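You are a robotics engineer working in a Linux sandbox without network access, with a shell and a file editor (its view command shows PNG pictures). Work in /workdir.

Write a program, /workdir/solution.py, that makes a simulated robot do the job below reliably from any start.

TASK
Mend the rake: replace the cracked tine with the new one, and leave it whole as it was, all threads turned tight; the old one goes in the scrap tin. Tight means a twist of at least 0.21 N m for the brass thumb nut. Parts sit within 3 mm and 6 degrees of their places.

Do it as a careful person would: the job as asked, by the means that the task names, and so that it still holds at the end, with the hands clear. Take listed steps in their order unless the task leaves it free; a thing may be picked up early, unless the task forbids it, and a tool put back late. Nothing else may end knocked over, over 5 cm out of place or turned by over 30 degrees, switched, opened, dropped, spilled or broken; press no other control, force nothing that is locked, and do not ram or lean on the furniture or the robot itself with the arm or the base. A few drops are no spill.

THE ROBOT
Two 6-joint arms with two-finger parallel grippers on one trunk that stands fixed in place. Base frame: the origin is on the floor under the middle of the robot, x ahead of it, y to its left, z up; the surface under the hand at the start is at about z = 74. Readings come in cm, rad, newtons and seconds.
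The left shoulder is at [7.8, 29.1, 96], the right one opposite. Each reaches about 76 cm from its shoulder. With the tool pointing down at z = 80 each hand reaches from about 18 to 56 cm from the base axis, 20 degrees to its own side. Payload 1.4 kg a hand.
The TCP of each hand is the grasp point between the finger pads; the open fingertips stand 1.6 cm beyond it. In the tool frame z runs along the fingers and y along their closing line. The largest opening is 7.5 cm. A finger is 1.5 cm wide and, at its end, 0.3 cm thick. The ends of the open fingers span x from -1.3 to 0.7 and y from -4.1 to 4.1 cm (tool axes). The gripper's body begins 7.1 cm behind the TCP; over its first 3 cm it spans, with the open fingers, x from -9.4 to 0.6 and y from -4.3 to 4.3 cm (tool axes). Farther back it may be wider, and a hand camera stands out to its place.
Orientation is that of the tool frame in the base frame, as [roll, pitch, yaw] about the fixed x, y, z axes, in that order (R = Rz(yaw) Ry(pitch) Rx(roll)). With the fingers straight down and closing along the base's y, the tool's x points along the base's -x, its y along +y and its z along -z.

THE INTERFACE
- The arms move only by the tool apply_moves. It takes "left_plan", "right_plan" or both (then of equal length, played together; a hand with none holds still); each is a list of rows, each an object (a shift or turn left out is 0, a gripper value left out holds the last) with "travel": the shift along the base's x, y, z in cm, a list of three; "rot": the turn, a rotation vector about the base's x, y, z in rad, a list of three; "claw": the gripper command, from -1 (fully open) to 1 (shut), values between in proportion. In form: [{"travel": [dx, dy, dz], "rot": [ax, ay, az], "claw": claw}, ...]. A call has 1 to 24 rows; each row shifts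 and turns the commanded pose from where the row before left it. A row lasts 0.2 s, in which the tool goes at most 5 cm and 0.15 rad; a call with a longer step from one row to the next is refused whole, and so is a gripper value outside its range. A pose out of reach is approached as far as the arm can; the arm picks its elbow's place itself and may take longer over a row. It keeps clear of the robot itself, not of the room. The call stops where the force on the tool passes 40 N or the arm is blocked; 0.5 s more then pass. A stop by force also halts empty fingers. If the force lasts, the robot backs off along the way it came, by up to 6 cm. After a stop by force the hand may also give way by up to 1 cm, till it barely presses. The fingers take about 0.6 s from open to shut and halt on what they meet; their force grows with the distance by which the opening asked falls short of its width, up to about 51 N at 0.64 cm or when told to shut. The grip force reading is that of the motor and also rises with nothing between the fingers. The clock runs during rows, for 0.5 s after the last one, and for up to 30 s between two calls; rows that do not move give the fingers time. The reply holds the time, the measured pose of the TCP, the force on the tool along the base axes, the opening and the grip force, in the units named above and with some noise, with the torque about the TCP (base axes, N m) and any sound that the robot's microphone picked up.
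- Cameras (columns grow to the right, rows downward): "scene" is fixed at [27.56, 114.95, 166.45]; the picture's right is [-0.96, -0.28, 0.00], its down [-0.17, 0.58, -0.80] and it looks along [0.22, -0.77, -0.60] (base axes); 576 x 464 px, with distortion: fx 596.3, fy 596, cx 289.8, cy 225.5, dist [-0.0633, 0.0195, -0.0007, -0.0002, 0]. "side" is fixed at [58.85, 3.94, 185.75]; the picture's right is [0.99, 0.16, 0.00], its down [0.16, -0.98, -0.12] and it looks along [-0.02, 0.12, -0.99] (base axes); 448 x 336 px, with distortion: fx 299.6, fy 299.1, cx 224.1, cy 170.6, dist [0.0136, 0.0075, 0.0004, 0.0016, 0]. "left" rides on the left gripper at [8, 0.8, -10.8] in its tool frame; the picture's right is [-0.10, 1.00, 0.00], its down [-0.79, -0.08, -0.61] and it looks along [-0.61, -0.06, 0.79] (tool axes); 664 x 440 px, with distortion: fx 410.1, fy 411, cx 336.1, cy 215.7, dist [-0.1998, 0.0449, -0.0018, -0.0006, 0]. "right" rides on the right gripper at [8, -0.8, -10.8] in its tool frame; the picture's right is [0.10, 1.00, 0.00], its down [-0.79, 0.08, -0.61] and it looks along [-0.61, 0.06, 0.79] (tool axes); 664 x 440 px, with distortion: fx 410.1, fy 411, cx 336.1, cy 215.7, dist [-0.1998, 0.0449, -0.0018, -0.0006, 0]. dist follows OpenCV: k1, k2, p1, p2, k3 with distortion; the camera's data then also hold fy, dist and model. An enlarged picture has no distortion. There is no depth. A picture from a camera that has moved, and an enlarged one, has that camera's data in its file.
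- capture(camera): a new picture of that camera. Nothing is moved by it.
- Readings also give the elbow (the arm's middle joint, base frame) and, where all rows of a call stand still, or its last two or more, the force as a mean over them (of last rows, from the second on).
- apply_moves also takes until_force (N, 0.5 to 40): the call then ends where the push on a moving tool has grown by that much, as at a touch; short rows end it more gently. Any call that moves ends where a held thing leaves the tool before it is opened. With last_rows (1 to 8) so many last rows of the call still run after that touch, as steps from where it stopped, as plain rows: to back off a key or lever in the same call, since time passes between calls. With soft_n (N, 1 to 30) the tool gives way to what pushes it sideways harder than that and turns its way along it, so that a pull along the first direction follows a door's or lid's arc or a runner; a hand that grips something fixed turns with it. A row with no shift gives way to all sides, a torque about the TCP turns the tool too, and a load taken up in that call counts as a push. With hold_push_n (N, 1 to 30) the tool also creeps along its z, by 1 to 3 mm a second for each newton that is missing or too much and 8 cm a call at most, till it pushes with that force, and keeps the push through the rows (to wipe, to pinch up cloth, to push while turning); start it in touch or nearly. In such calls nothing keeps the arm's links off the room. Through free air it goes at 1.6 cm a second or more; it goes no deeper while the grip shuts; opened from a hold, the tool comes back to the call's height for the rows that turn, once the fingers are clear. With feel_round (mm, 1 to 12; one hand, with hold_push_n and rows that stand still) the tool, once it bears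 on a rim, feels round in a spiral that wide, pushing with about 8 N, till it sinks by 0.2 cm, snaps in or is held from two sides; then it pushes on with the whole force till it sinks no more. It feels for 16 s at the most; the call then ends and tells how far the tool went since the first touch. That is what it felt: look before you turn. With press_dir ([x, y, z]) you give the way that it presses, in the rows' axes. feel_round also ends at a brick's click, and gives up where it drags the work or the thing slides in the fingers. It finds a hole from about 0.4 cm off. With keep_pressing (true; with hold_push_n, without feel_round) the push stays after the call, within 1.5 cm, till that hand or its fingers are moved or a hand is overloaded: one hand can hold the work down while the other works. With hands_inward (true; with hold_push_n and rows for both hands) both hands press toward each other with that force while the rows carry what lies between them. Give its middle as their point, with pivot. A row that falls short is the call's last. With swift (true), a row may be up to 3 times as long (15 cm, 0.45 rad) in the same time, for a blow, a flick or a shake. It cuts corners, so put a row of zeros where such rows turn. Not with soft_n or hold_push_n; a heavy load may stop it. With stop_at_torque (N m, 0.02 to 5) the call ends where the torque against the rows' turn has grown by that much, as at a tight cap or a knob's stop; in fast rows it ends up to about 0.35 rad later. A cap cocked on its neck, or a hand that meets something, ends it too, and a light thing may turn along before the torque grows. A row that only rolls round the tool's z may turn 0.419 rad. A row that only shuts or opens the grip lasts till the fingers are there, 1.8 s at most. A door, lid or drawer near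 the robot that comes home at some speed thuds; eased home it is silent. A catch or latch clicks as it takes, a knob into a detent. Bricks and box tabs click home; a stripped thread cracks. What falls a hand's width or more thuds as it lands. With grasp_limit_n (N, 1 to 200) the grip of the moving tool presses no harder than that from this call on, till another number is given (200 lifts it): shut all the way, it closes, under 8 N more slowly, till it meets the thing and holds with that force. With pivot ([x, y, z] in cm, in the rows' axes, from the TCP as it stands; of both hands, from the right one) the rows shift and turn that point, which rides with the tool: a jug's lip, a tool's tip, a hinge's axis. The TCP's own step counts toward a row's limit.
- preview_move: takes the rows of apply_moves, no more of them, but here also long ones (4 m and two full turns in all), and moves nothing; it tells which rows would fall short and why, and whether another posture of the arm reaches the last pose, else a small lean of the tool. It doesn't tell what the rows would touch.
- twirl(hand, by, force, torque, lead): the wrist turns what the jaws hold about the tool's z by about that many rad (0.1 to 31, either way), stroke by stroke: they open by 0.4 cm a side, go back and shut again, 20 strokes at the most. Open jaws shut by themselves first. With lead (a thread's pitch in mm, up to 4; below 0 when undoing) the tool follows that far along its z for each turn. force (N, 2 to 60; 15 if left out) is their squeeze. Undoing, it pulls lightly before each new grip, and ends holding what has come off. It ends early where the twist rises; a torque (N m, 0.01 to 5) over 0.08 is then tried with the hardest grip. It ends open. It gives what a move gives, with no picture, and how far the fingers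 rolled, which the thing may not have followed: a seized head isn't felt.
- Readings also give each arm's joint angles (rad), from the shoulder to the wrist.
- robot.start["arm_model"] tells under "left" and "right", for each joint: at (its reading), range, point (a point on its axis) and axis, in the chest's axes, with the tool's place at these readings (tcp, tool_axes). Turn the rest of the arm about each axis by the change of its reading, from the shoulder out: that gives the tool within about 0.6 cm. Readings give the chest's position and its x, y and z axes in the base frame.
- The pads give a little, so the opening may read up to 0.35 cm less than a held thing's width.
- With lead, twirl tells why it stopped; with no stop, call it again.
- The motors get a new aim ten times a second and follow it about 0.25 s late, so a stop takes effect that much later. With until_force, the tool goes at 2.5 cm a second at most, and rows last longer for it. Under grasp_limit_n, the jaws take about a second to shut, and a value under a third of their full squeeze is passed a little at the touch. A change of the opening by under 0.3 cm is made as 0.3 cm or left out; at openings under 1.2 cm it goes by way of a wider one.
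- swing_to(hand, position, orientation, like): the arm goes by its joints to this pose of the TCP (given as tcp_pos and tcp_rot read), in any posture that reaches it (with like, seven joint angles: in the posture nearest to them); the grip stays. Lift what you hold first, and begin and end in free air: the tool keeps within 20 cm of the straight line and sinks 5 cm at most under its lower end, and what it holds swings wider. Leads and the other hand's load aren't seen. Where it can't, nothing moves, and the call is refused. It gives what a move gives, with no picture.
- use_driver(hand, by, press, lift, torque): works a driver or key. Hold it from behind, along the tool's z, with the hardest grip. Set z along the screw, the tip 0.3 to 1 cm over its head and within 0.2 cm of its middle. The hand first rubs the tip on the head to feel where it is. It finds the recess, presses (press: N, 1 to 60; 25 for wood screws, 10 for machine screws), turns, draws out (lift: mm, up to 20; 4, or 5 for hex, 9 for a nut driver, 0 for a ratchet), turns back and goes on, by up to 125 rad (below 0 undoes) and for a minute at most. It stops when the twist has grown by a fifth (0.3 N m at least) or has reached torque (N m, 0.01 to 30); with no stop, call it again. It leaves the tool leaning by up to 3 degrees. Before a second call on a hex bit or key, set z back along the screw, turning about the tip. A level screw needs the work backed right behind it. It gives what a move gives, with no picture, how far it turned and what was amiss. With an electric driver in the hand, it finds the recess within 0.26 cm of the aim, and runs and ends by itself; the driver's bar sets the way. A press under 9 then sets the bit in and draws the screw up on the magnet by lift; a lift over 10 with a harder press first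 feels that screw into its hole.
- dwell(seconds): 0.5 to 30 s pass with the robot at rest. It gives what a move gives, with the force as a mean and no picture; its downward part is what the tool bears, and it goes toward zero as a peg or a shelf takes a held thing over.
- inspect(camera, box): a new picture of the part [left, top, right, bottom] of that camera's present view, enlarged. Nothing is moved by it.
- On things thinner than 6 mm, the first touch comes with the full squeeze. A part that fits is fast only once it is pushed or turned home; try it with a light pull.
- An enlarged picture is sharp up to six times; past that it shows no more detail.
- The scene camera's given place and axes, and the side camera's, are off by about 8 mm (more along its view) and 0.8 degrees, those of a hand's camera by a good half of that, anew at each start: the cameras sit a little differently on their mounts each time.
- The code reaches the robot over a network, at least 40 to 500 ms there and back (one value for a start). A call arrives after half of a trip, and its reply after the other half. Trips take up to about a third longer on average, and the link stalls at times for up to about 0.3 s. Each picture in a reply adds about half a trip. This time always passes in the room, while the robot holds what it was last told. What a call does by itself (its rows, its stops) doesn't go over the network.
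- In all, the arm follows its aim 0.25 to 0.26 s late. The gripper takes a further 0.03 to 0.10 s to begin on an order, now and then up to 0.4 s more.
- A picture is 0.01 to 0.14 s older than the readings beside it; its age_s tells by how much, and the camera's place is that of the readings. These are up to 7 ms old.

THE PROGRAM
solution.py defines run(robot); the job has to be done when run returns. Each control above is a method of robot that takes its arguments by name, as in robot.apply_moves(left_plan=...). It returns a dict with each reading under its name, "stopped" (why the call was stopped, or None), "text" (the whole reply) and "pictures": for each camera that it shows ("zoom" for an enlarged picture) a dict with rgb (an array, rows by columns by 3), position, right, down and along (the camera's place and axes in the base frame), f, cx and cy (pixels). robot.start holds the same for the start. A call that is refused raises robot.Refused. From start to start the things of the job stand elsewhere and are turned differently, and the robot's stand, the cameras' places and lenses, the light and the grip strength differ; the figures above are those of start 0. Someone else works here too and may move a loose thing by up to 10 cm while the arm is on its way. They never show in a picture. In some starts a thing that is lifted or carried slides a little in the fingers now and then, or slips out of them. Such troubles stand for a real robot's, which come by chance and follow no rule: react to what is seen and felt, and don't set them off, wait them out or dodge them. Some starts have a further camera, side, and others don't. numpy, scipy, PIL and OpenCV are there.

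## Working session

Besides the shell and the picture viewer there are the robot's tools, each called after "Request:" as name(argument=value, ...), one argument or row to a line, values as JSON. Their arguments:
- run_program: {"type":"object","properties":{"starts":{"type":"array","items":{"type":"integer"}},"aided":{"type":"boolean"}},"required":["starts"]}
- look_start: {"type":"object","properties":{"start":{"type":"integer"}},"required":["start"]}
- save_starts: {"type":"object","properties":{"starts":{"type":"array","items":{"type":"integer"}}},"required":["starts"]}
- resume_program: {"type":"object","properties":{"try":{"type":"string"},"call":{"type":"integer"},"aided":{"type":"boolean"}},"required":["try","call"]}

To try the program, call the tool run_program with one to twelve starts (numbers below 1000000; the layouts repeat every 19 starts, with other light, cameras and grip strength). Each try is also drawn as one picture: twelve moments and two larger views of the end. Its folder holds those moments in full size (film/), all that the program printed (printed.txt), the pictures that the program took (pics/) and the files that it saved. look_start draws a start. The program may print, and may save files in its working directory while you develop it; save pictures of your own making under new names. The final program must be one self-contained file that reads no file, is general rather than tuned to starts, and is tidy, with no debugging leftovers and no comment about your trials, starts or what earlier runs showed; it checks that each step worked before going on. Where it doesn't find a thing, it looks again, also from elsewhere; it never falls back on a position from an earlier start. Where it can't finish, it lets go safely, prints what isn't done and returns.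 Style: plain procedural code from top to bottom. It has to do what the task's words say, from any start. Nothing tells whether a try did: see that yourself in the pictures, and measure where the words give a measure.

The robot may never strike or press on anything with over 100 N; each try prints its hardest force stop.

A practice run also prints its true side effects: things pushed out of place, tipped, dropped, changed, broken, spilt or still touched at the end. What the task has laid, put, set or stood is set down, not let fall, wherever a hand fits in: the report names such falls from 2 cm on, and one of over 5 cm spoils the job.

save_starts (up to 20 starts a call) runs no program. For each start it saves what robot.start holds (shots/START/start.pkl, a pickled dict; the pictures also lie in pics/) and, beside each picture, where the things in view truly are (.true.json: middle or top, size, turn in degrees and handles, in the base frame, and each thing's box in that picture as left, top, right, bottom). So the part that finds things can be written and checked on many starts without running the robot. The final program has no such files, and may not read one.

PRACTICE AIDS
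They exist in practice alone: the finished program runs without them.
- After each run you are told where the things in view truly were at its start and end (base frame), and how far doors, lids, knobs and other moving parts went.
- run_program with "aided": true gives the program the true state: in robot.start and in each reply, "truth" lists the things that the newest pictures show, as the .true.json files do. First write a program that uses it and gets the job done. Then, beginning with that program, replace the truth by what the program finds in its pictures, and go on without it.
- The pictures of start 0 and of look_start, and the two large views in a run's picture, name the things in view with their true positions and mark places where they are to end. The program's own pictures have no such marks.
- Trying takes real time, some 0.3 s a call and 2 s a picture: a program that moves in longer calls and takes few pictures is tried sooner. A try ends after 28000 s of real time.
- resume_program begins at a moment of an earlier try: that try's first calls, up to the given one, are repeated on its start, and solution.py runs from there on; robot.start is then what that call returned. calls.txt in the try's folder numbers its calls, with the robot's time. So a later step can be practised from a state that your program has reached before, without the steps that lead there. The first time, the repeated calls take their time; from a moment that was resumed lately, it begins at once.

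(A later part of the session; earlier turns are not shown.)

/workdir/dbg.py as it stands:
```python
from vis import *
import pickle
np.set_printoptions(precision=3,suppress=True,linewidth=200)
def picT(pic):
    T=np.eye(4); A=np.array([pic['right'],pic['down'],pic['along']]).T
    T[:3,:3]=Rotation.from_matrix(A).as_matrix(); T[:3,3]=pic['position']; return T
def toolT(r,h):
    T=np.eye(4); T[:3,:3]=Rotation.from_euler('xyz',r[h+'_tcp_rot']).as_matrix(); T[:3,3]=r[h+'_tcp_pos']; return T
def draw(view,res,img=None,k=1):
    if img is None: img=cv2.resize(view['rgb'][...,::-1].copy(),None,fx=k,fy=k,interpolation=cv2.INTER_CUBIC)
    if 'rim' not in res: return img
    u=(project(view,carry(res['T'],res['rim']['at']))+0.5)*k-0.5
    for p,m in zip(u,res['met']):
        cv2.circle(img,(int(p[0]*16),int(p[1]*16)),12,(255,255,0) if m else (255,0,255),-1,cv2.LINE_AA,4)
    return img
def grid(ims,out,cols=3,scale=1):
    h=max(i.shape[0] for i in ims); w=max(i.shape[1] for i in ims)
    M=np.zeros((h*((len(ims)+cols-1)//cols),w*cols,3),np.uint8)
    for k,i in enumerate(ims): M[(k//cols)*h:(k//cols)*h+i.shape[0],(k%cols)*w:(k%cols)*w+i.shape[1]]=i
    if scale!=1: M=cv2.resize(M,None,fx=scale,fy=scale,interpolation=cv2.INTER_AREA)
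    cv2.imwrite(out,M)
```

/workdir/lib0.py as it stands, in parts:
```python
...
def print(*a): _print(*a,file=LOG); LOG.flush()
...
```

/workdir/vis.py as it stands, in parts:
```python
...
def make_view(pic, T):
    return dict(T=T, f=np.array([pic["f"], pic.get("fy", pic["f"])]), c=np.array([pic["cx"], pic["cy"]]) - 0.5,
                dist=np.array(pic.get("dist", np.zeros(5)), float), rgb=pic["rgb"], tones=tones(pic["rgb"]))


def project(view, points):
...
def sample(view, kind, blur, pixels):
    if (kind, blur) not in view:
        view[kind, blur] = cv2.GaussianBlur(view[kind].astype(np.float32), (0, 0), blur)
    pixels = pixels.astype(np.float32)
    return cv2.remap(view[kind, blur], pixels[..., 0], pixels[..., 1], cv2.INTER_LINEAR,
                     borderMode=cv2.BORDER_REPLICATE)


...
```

View /workdir/v/a.jpg

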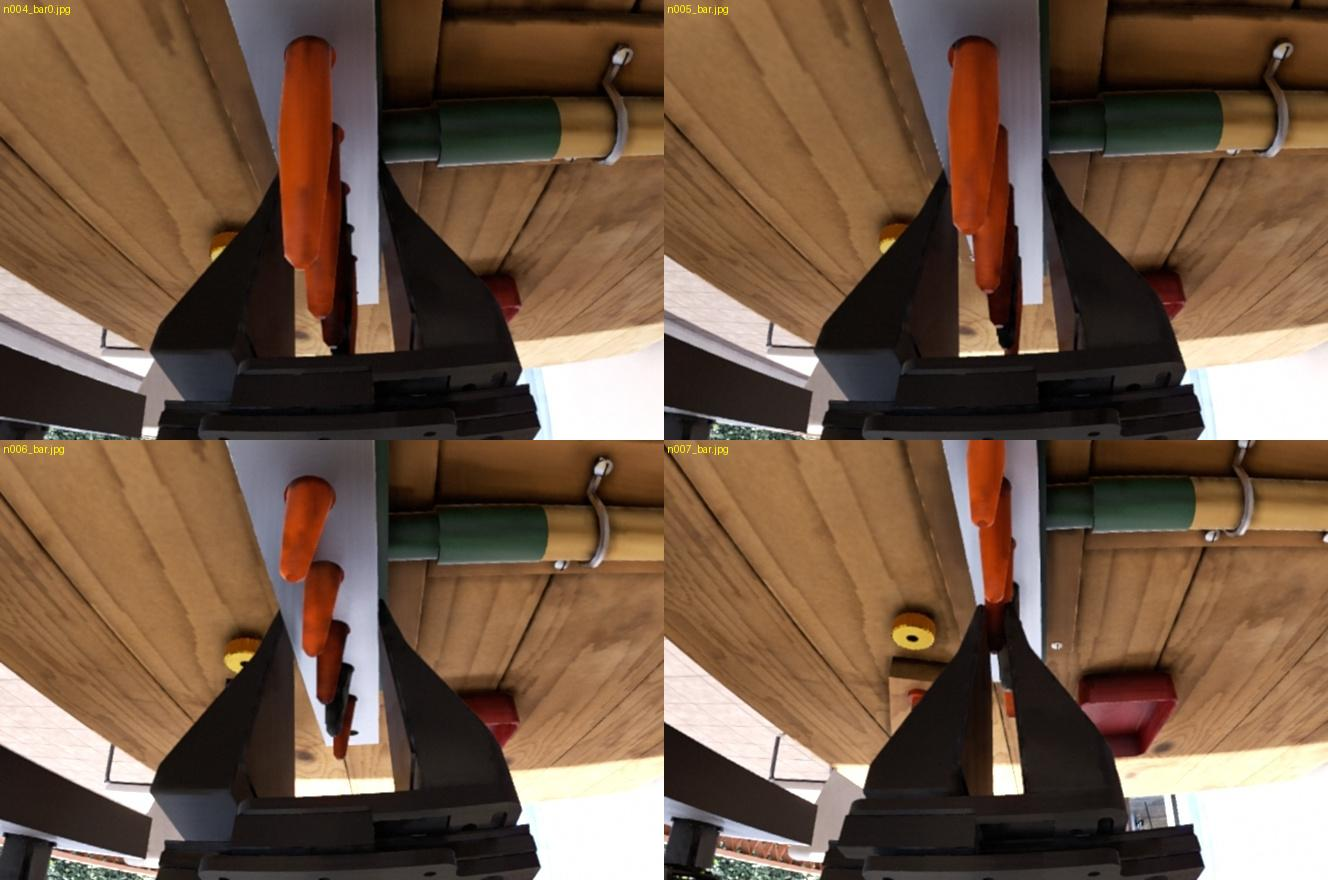

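Request:
save_starts(
  starts=[19,20,21,22,23,24,25,26,27,28,29,30,31,32,33,34,35,36,37,38],
)

```text
shots/19: start.pkl, pics/000_scene.true.json, pics/000_right.true.json, pics/000_left.true.json, pics/000_side.true.json
shots/20: start.pkl, pics/000_scene.true.json, pics/000_right.true.json, pics/000_left.true.json, pics/000_side.true.json
shots/21: start.pkl, pics/000_scene.true.json, pics/000_right.true.json, pics/000_left.true.json, pics/000_side.true.json
shots/22: start.pkl, pics/000_scene.true.json, pics/000_right.true.json, pics/000_left.true.json, pics/000_side.true.json
shots/23: start.pkl, pics/000_scene.true.json, pics/000_right.true.json, pics/000_left.true.json, pics/000_side.true.json
shots/24: start.pkl, pics/000_scene.true.json, pics/000_right.true.json, pics/000_left.true.json, pics/000_side.true.json
shots/25: start.pkl, pics/000_scene.true.json, pics/000_right.true.json, pics/000_left.true.json, pics/000_side.true.json
shots/26: start.pkl, pics/000_scene.true.json, pics/000_right.true.json, pics/000_left.true.json, pics/000_side.true.json
shots/27: start.pkl, pics/000_scene.true.json, pics/000_right.true.json, pics/000_left.true.json, pics/000_side.true.json
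shots/28: start.pkl, pics/000_scene.true.json, pics/000_right.true.json, pics/000_left.true.json, pics/000_side.true.json
shots/29: start.pkl, pics/000_scene.true.json, pics/000_right.true.json, pics/000_left.true.json, pics/000_side.true.json
shots/30: start.pkl, pics/000_scene.true.json, pics/000_right.true.json, pics/000_left.true.json, pics/000_side.true.json
shots/31: start.pkl, pics/000_scene.true.json, pics/000_right.true.json, pics/000_left.true.json, pics/000_side.true.json
shots/32: start.pkl, pics/000_scene.true.json, pics/000_right.true.json, pics/000_left.true.json, pics/000_side.true.json
shots/33: start.pkl, pics/000_scene.true.json, pics/000_right.true.json, pics/000_left.true.json, pics/000_side.true.json
shots/34: start.pkl, pics/000_scene.true.json, pics/000_right.true.json, pics/000_left.true.json, pics/000_side.true.json
shots/35: start.pkl, pics/000_scene.true.json, pics/000_right.true.json, pics/000_left.true.json, pics/000_side.true.json
shots/36: start.pkl, pics/000_scene.true.json, pics/000_right.true.json, pics/000_left.true.json, pics/000_side.true.json
shots/37: start.pkl, pics/000_scene.true.json, pics/000_right.true.json, pics/000_left.true.json, pics/000_side.true.json
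shots/38: start.pkl, pics/000_scene.true.json, pics/000_right.true.json, pics/000_left.true.json, pics/000_side.true.json
```

```bash
cd /workdir && cat > t3.py <<'EOF'
from dbg import *
import json,glob,sys
def alltruth(s):
    out={}
    for f in glob.glob(f'shots/{s}/pics/*.true.json'):
        for t in json.load(open(f))['things']:
            if 'centre' in t: out[t['name'],tuple(t['centre'])]=t
    return list(out.values())
if __name__=='__main__':
  for s in range(39):
    T=alltruth(s); st=pickle.load(open(f'shots/{s}/start.pkl','rb'))
    g=lambda n:[(t['centre'],t['yaw']) for t in T if t['name']==n]
    if s>=19: print(s,s%19,g('keeper bar'),g('cracked tine'),g('scrap tin'),g('tine block'),list(st['pictures']))
  ims=[]
  for s in (19,20,22,24,25,27,29,31,33,35,36,38):
    st=pickle.load(open(f'shots/{s}/start.pkl','rb'))
    ims.append(st['pictures']['right']['rgb'][::-1,::-1,::-1])
  grid(ims,'v/a.jpg',4,0.55)
EOF
python3 t3.py
```

```text
19 0 [([49.5, 5.0, 77.9], -90.0)] [([49.5, 2.2, 79.8], -90.0)] [([58.5, -21.0, 75.5], -90.0)] [([38.7, -19.9, 75.0], -108.0)] ['scene', 'right', 'left', 'side']
20 1 [([49.5, 5.0, 77.9], -90.0)] [([49.5, 2.2, 79.8], -90.0)] [([58.5, -21.0, 75.5], -90.0)] [([40.3, -17.1, 75.0], -79.0)] ['scene', 'right', 'left', 'side']
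21 2 [([49.5, 5.0, 77.9], -90.0)] [([49.5, 2.2, 79.8], -90.0)] [([58.0, -8.7, 75.5], -92.0)] [([36.5, -19.8, 75.0], -86.0)] ['scene', 'right', 'left', 'side']
22 3 [([49.5, 5.0, 77.9], -90.0)] [([49.5, 2.2, 79.8], -90.0)] [([58.5, -21.0, 75.5], -90.0)] [([42.8, -21.5, 75.0], -85.0)] ['scene', 'right', 'left', 'side']
23 4 [([49.5, 5.0, 77.9], -90.0)] [([49.5, 2.2, 79.8], -90.0)] [([58.5, -21.0, 75.5], -90.0)] [([40.1, -18.0, 75.0], -68.0)] ['scene', 'right', 'left', 'side']
24 5 [([49.5, 5.0, 77.9], -90.0)] [([49.5, 2.2, 79.8], -90.0)] [([58.5, -21.0, 75.5], -90.0)] [([42.9, -26.4, 75.0], -113.0)] ['scene', 'right', 'left', 'side']
25 6 [([49.5, 5.0, 77.9], -90.0)] [([49.5, 2.2, 79.8], -90.0)] [([58.5, -21.0, 75.5], -90.0)] [([41.5, -25.1, 75.0], -76.0)] ['scene', 'right', 'left', 'side']
26 7 [([49.5, 5.0, 77.9], -90.0)] [([49.5, 2.2, 79.8], -90.0)] [([39.2, 1.3, 75.5], 82.0)] [([59.5, -24.4, 75.0], -81.0)] ['scene', 'right', 'left', 'side']
27 8 [([49.5, 5.0, 77.9], -90.0)] [([49.5, 2.2, 79.8], -90.0)] [([58.5, -21.0, 75.5], -90.0)] [([34.4, -19.1, 75.0], -65.0)] ['scene', 'right', 'left', 'side']
28 9 [([49.5, -5.0, 77.9], -90.0)] [([49.5, -7.8, 79.8], -90.0)] [([58.5, -31.0, 75.5], -90.0)] [([37.2, -32.7, 75.0], -120.0)] ['scene', 'right', 'left', 'side']
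29 10 [([49.5, 5.0, 77.9], -90.0)] [([49.5, 2.2, 79.8], -90.0)] [([58.5, -21.0, 75.5], -90.0)] [([34.4, -22.3, 75.0], -83.0)] ['scene', 'right', 'left', 'side']
30 11 [([49.5, 10.0, 77.9], -90.0)] [([49.5, 7.2, 79.8], -90.0)] [([58.5, -16.0, 75.5], -90.0)] [([43.6, -17.8, 75.0], -59.0)] ['scene', 'right', 'left', 'side']
31 12 [([49.5, -5.0, 77.9], -90.0)] [([49.5, -7.8, 79.8], -90.0)] [([58.5, -31.0, 75.5], -90.0)] [([34.1, -23.5, 75.0], -74.0)] ['scene', 'right', 'left', 'side']
32 13 [([49.5, 5.0, 77.9], -90.0)] [([49.5, 2.2, 79.8], -90.0)] [([38.8, -11.2, 75.5], -100.0)] [([60.3, -22.7, 75.0], -64.0)] ['scene', 'right', 'left', 'side']
33 14 [([49.5, 5.0, 77.9], -90.0)] [([49.5, 2.2, 79.8], -90.0)] [([58.5, -21.0, 75.5], -90.0)] [([43.5, -17.3, 75.0], -74.0)] ['scene', 'right', 'left', 'side']
34 15 [([49.5, 5.0, 77.9], -90.0)] [([49.5, 2.2, 79.8], -90.0)] [([58.5, -21.0, 75.5], -90.0)] [([47.8, -21.7, 75.0], -95.0)] ['scene', 'right', 'left', 'side']
35 16 [([49.5, 5.0, 77.9], -90.0)] [([49.5, 2.2, 79.8], -90.0)] [([59.3, -9.5, 75.5], -106.0)] [([43.8, -24.2, 75.0], -79.0)] ['scene', 'right', 'left', 'side']
36 17 [([49.5, 5.0, 77.9], -90.0)] [([49.5, 2.2, 79.8], -90.0)] [([58.5, -21.0, 75.5], -90.0)] [([37.5, -22.1, 75.0], -75.0)] ['scene', 'right', 'left', 'side']
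37 18 [([49.5, 5.0, 77.9], -90.0)] [([49.5, 2.2, 79.8], -90.0)] [([58.5, -21.0, 75.5], -90.0)] [([42.2, -21.5, 75.0], -123.0)] ['scene', 'right', 'left', 'side']
38 0 [([49.5, 5.0, 77.9], -90.0)] [([49.5, 2.2, 79.8], -90.0)] [([58.5, -21.0, 75.5], -90.0)] [([38.7, -19.9, 75.0], -108.0)] ['scene', 'right', 'left', 'side']
```

View /workdir/v/a.jpg

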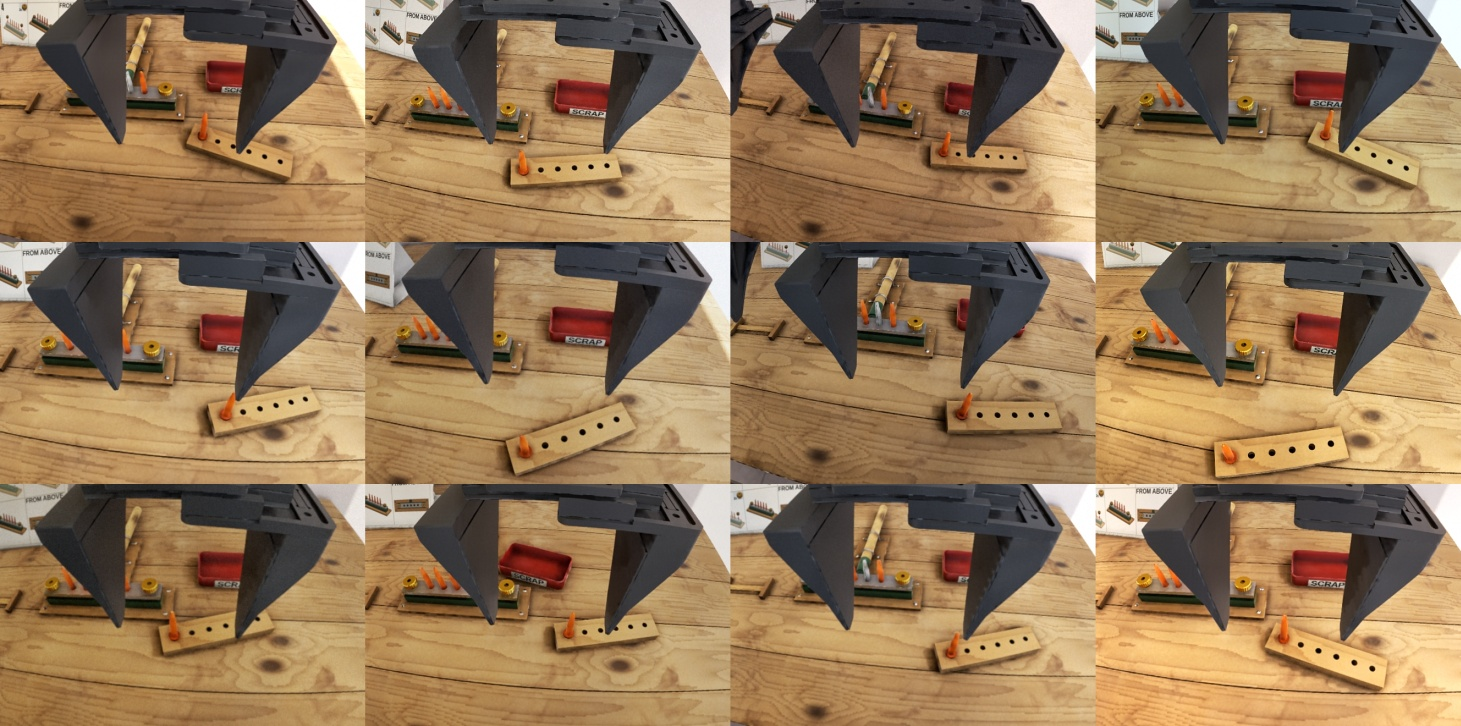

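```bash
cd /workdir && cat > t4.py <<'EOF'
from dbg import *
import sys
def rel(view):
    g=np.mgrid[30:62:1.,-35:40:1.,74:75].reshape(3,-1).T
    u=project(view,g).round().astype(int); h,w=view['rgb'].shape[:2]
    u=u[((u>=0)&(u<(w,h))).all(1)]
    t=cv2.GaussianBlur(view['tones'],(0,0),0.8)
    v=t[u[:,1],u[:,0]]
    v=v[v[:,1]+v[:,2]>0.25]
    b=np.median(v,0)
    return t-b,b
def masks(t):
    l,a,b=t.transpose(2,0,1)
    return dict(orange=(a>0.3)&(b>0.1)&(l>-0.45),brass=(b>0.4)&(a<0.3),red=(a>0.35)&(b<0.1),grey=(a<-0.13)&(b<-0.25)&(l>-0.35),green=(a<-0.45))
C=dict(orange=(0,128,255),brass=(0,255,255),red=(255,0,255),grey=(255,255,0),green=(0,255,0))
if __name__=='__main__':
  ims=[]
  for s in map(int,sys.argv[2:]):
    st=pickle.load(open(f'shots/{s}/start.pkl','rb')); pic=st['pictures'][sys.argv[1]]
    v=make_view(pic,picT(pic)); t,b=rel(v); print(s,b)
    img=(v['rgb'][...,::-1]*0.5).astype(np.uint8)
    for k,m in masks(t).items(): img[m]=C[k]
    ims.append(img)
  grid(ims,'v/a.jpg',3,0.75)
EOF
python3 t4.py right 2 7 13 19 22 24 29 31 38
```

```text
2 [2.451 0.186 0.377]
7 [2.479 0.212 0.328]
13 [2.499 0.24  0.394]
19 [2.422 0.287 0.436]
22 [2.387 0.29  0.37 ]
24 [2.448 0.208 0.387]
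29 [2.421 0.233 0.361]
31 [2.522 0.241 0.464]
38 [2.555 0.26  0.436]
```

View /workdir/v/a.jpg

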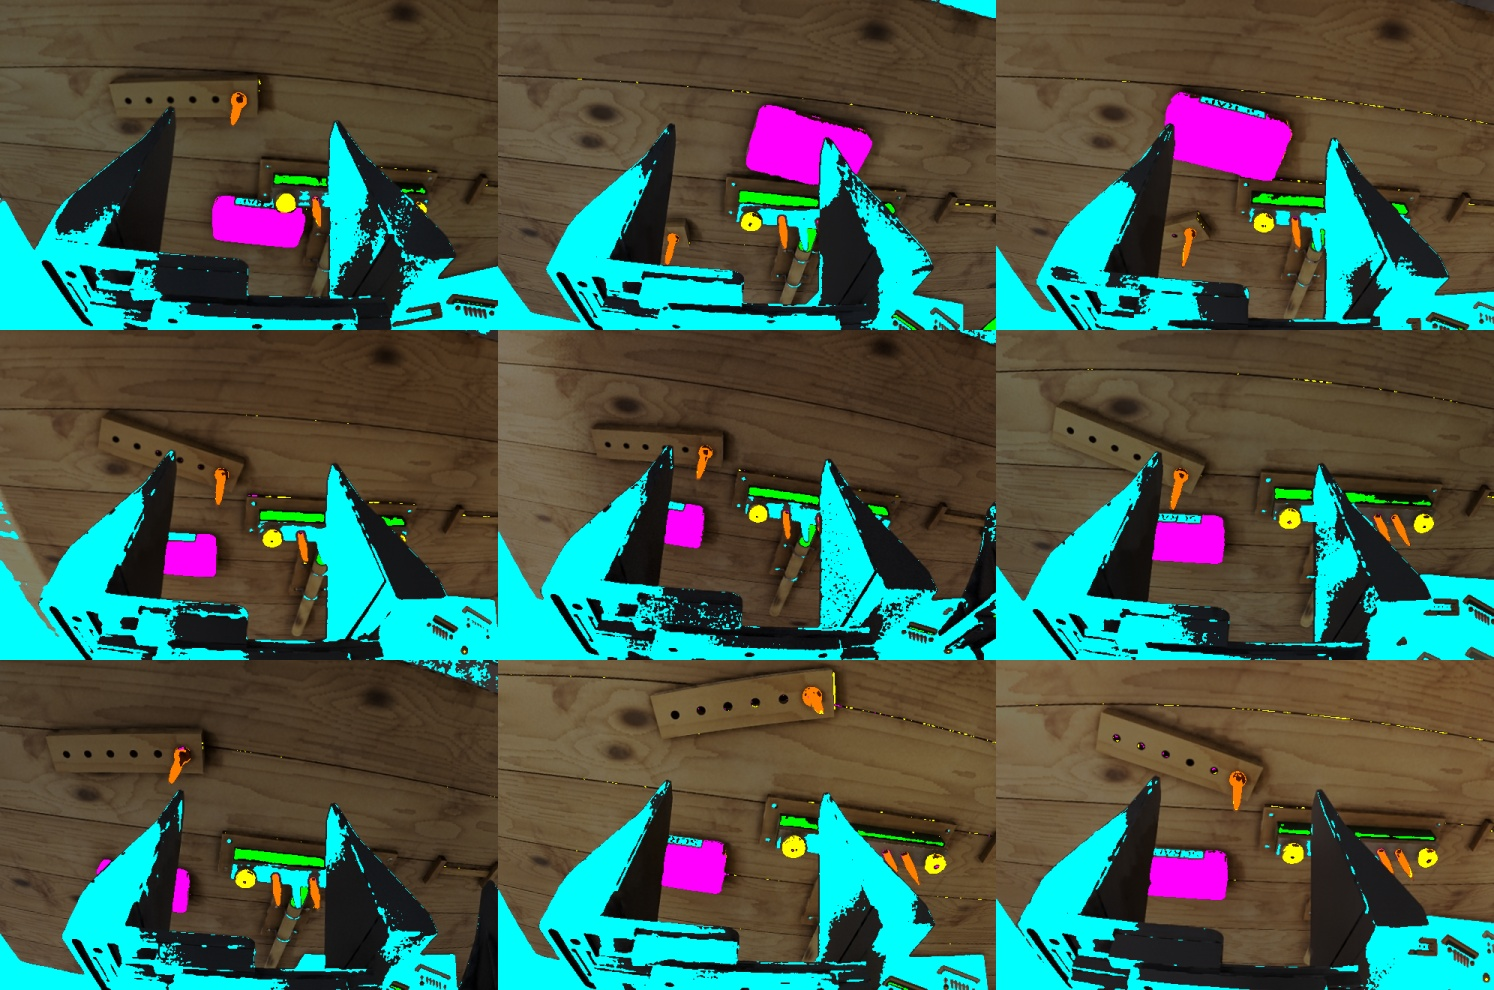

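```bash
cd /workdir && cat > t5.py <<'EOF'
from dbg import *
ims=[]
for s,c in ((0,'side'),(1,'scene'),(13,'scene')):
    st=pickle.load(open(f'shots/{s}/start.pkl','rb')); pic=st['pictures'][c]
    v=make_view(pic,picT(pic)); k=2 if c=='side' else 1.45
    img=cv2.resize(v['rgb'][...,::-1].copy(),None,fx=k,fy=k,interpolation=cv2.INTER_CUBIC)
    for x in range(0,95,5):
        for y in range(-60,65,10):
            p=project(v,np.array([x,y,74.]))*k
            cv2.circle(img,(int(p[0]),int(p[1])),2 if x%20==0 else 1,(0,255,0) if y else (0,0,255),-1)
    for x in (10,15,20):
        for y in range(-40,45,10):
            p=project(v,np.array([x,y,85.]))*k
            cv2.circle(img,(int(p[0]),int(p[1])),1,(255,255,0),-1)
    ims.append(img)
grid(ims,'v/a.jpg',2,0.9)
EOF
python3 t5.py
```

```text
(no output)
```

View /workdir/v/a.jpg

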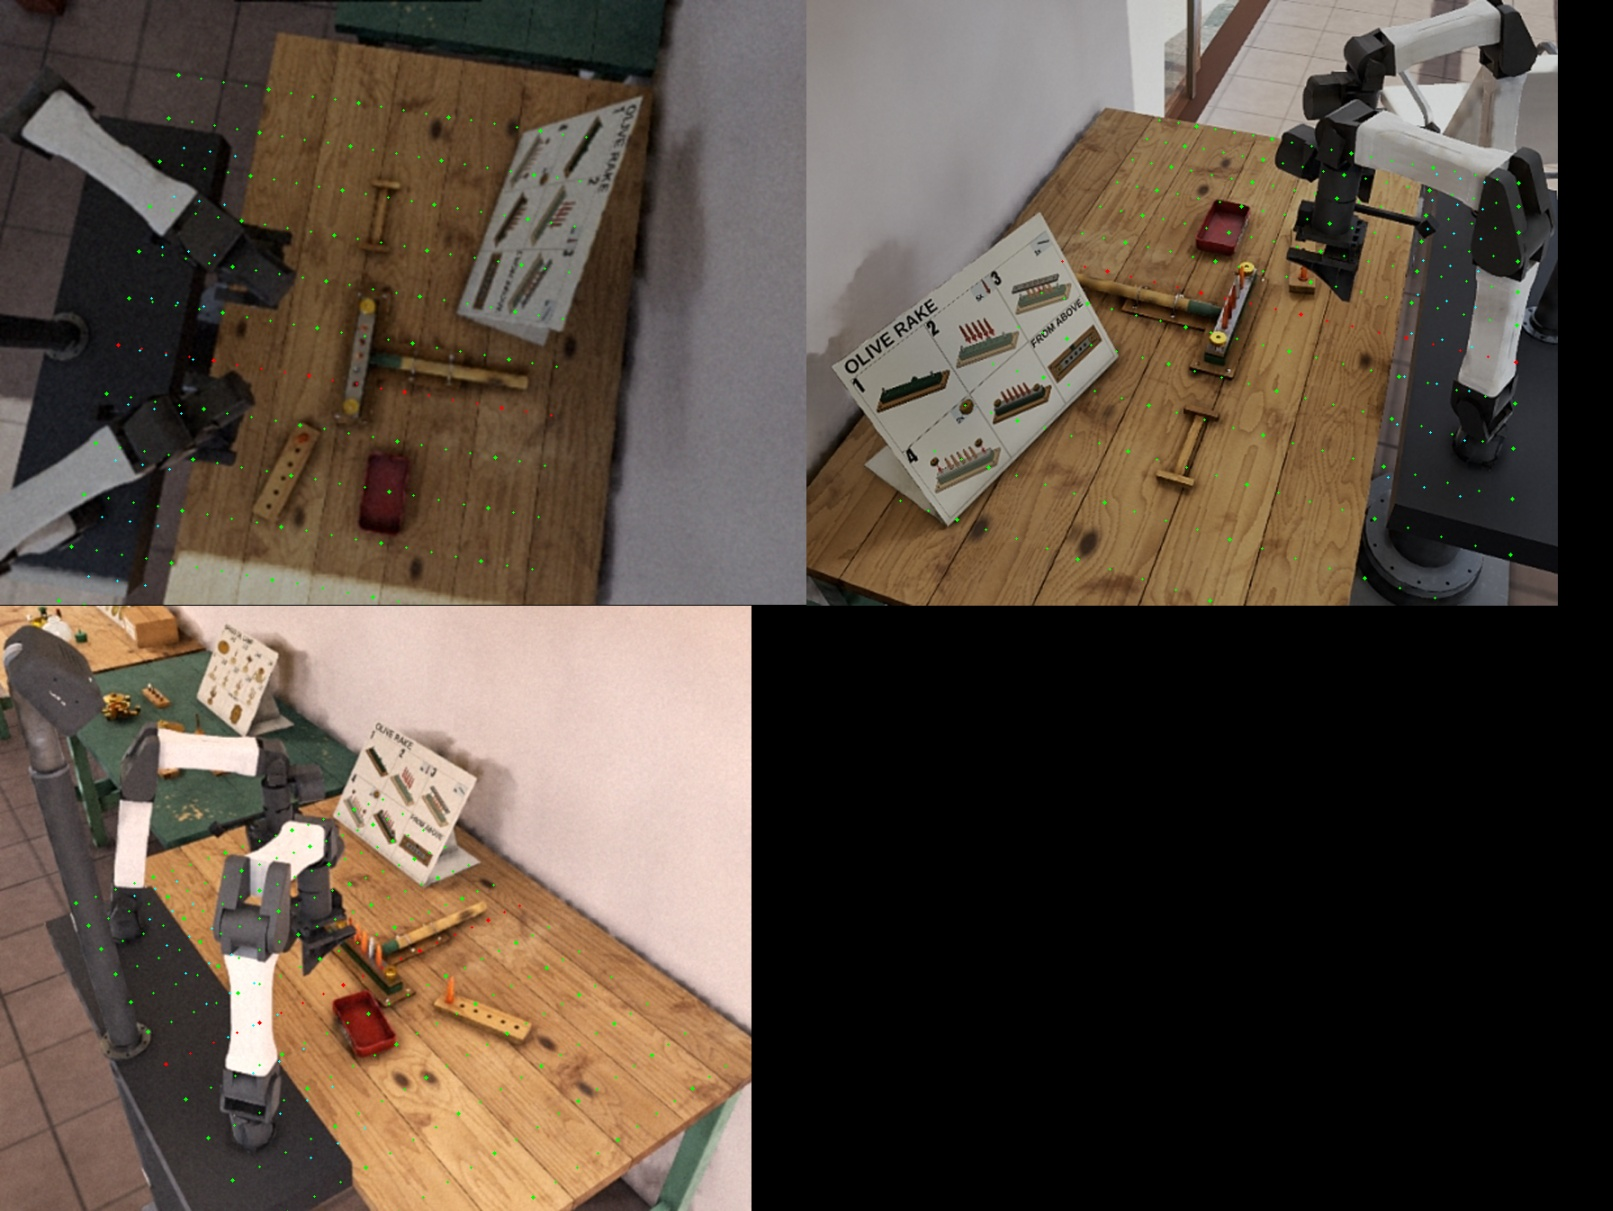

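```bash
cd /workdir
cat > t6.py <<'EOF'
from dbg import *
import sys
def clutter(view):
    g=np.mgrid[20:62:0.2,-35:50:0.2,74:75].transpose(1,2,3,0)[:,:,0]
    u=project(view,g)
    t=sample(view,'tones',0.8,u); rgb=sample(view,'rgb',0.8,u)
    t=cv2.medianBlur(t,5)
    k=np.ones((5,5),np.uint8)
    e=(cv2.dilate(t,k)-cv2.erode(t,k)).max(2)
    w=cv2.dilate(cv2.blur(e,(5,5)),cv2.getStructuringElement(cv2.MORPH_ELLIPSE,(37,37)))
    return rgb,e,w
ims=[]
for a in sys.argv[1:]:
    s,c=a.split(':')
    st=pickle.load(open(f'shots/{s}/start.pkl','rb')); pic=st['pictures'][c]
    v=make_view(pic,picT(pic)); rgb,e,w=clutter(v)
    ims+=[x[::-1,::-1] for x in (rgb[...,::-1].astype(np.uint8),cv2.applyColorMap(np.clip(e*600,0,255).astype(np.uint8),cv2.COLORMAP_JET),cv2.applyColorMap(np.clip(w*600,0,255).astype(np.uint8),cv2.COLORMAP_JET))]
grid(ims,'v/a.jpg',3,1.1)
EOF
python3 t6.py 2:right 19:right 31:right 38:right 4:left
```

```text
(no output)
```

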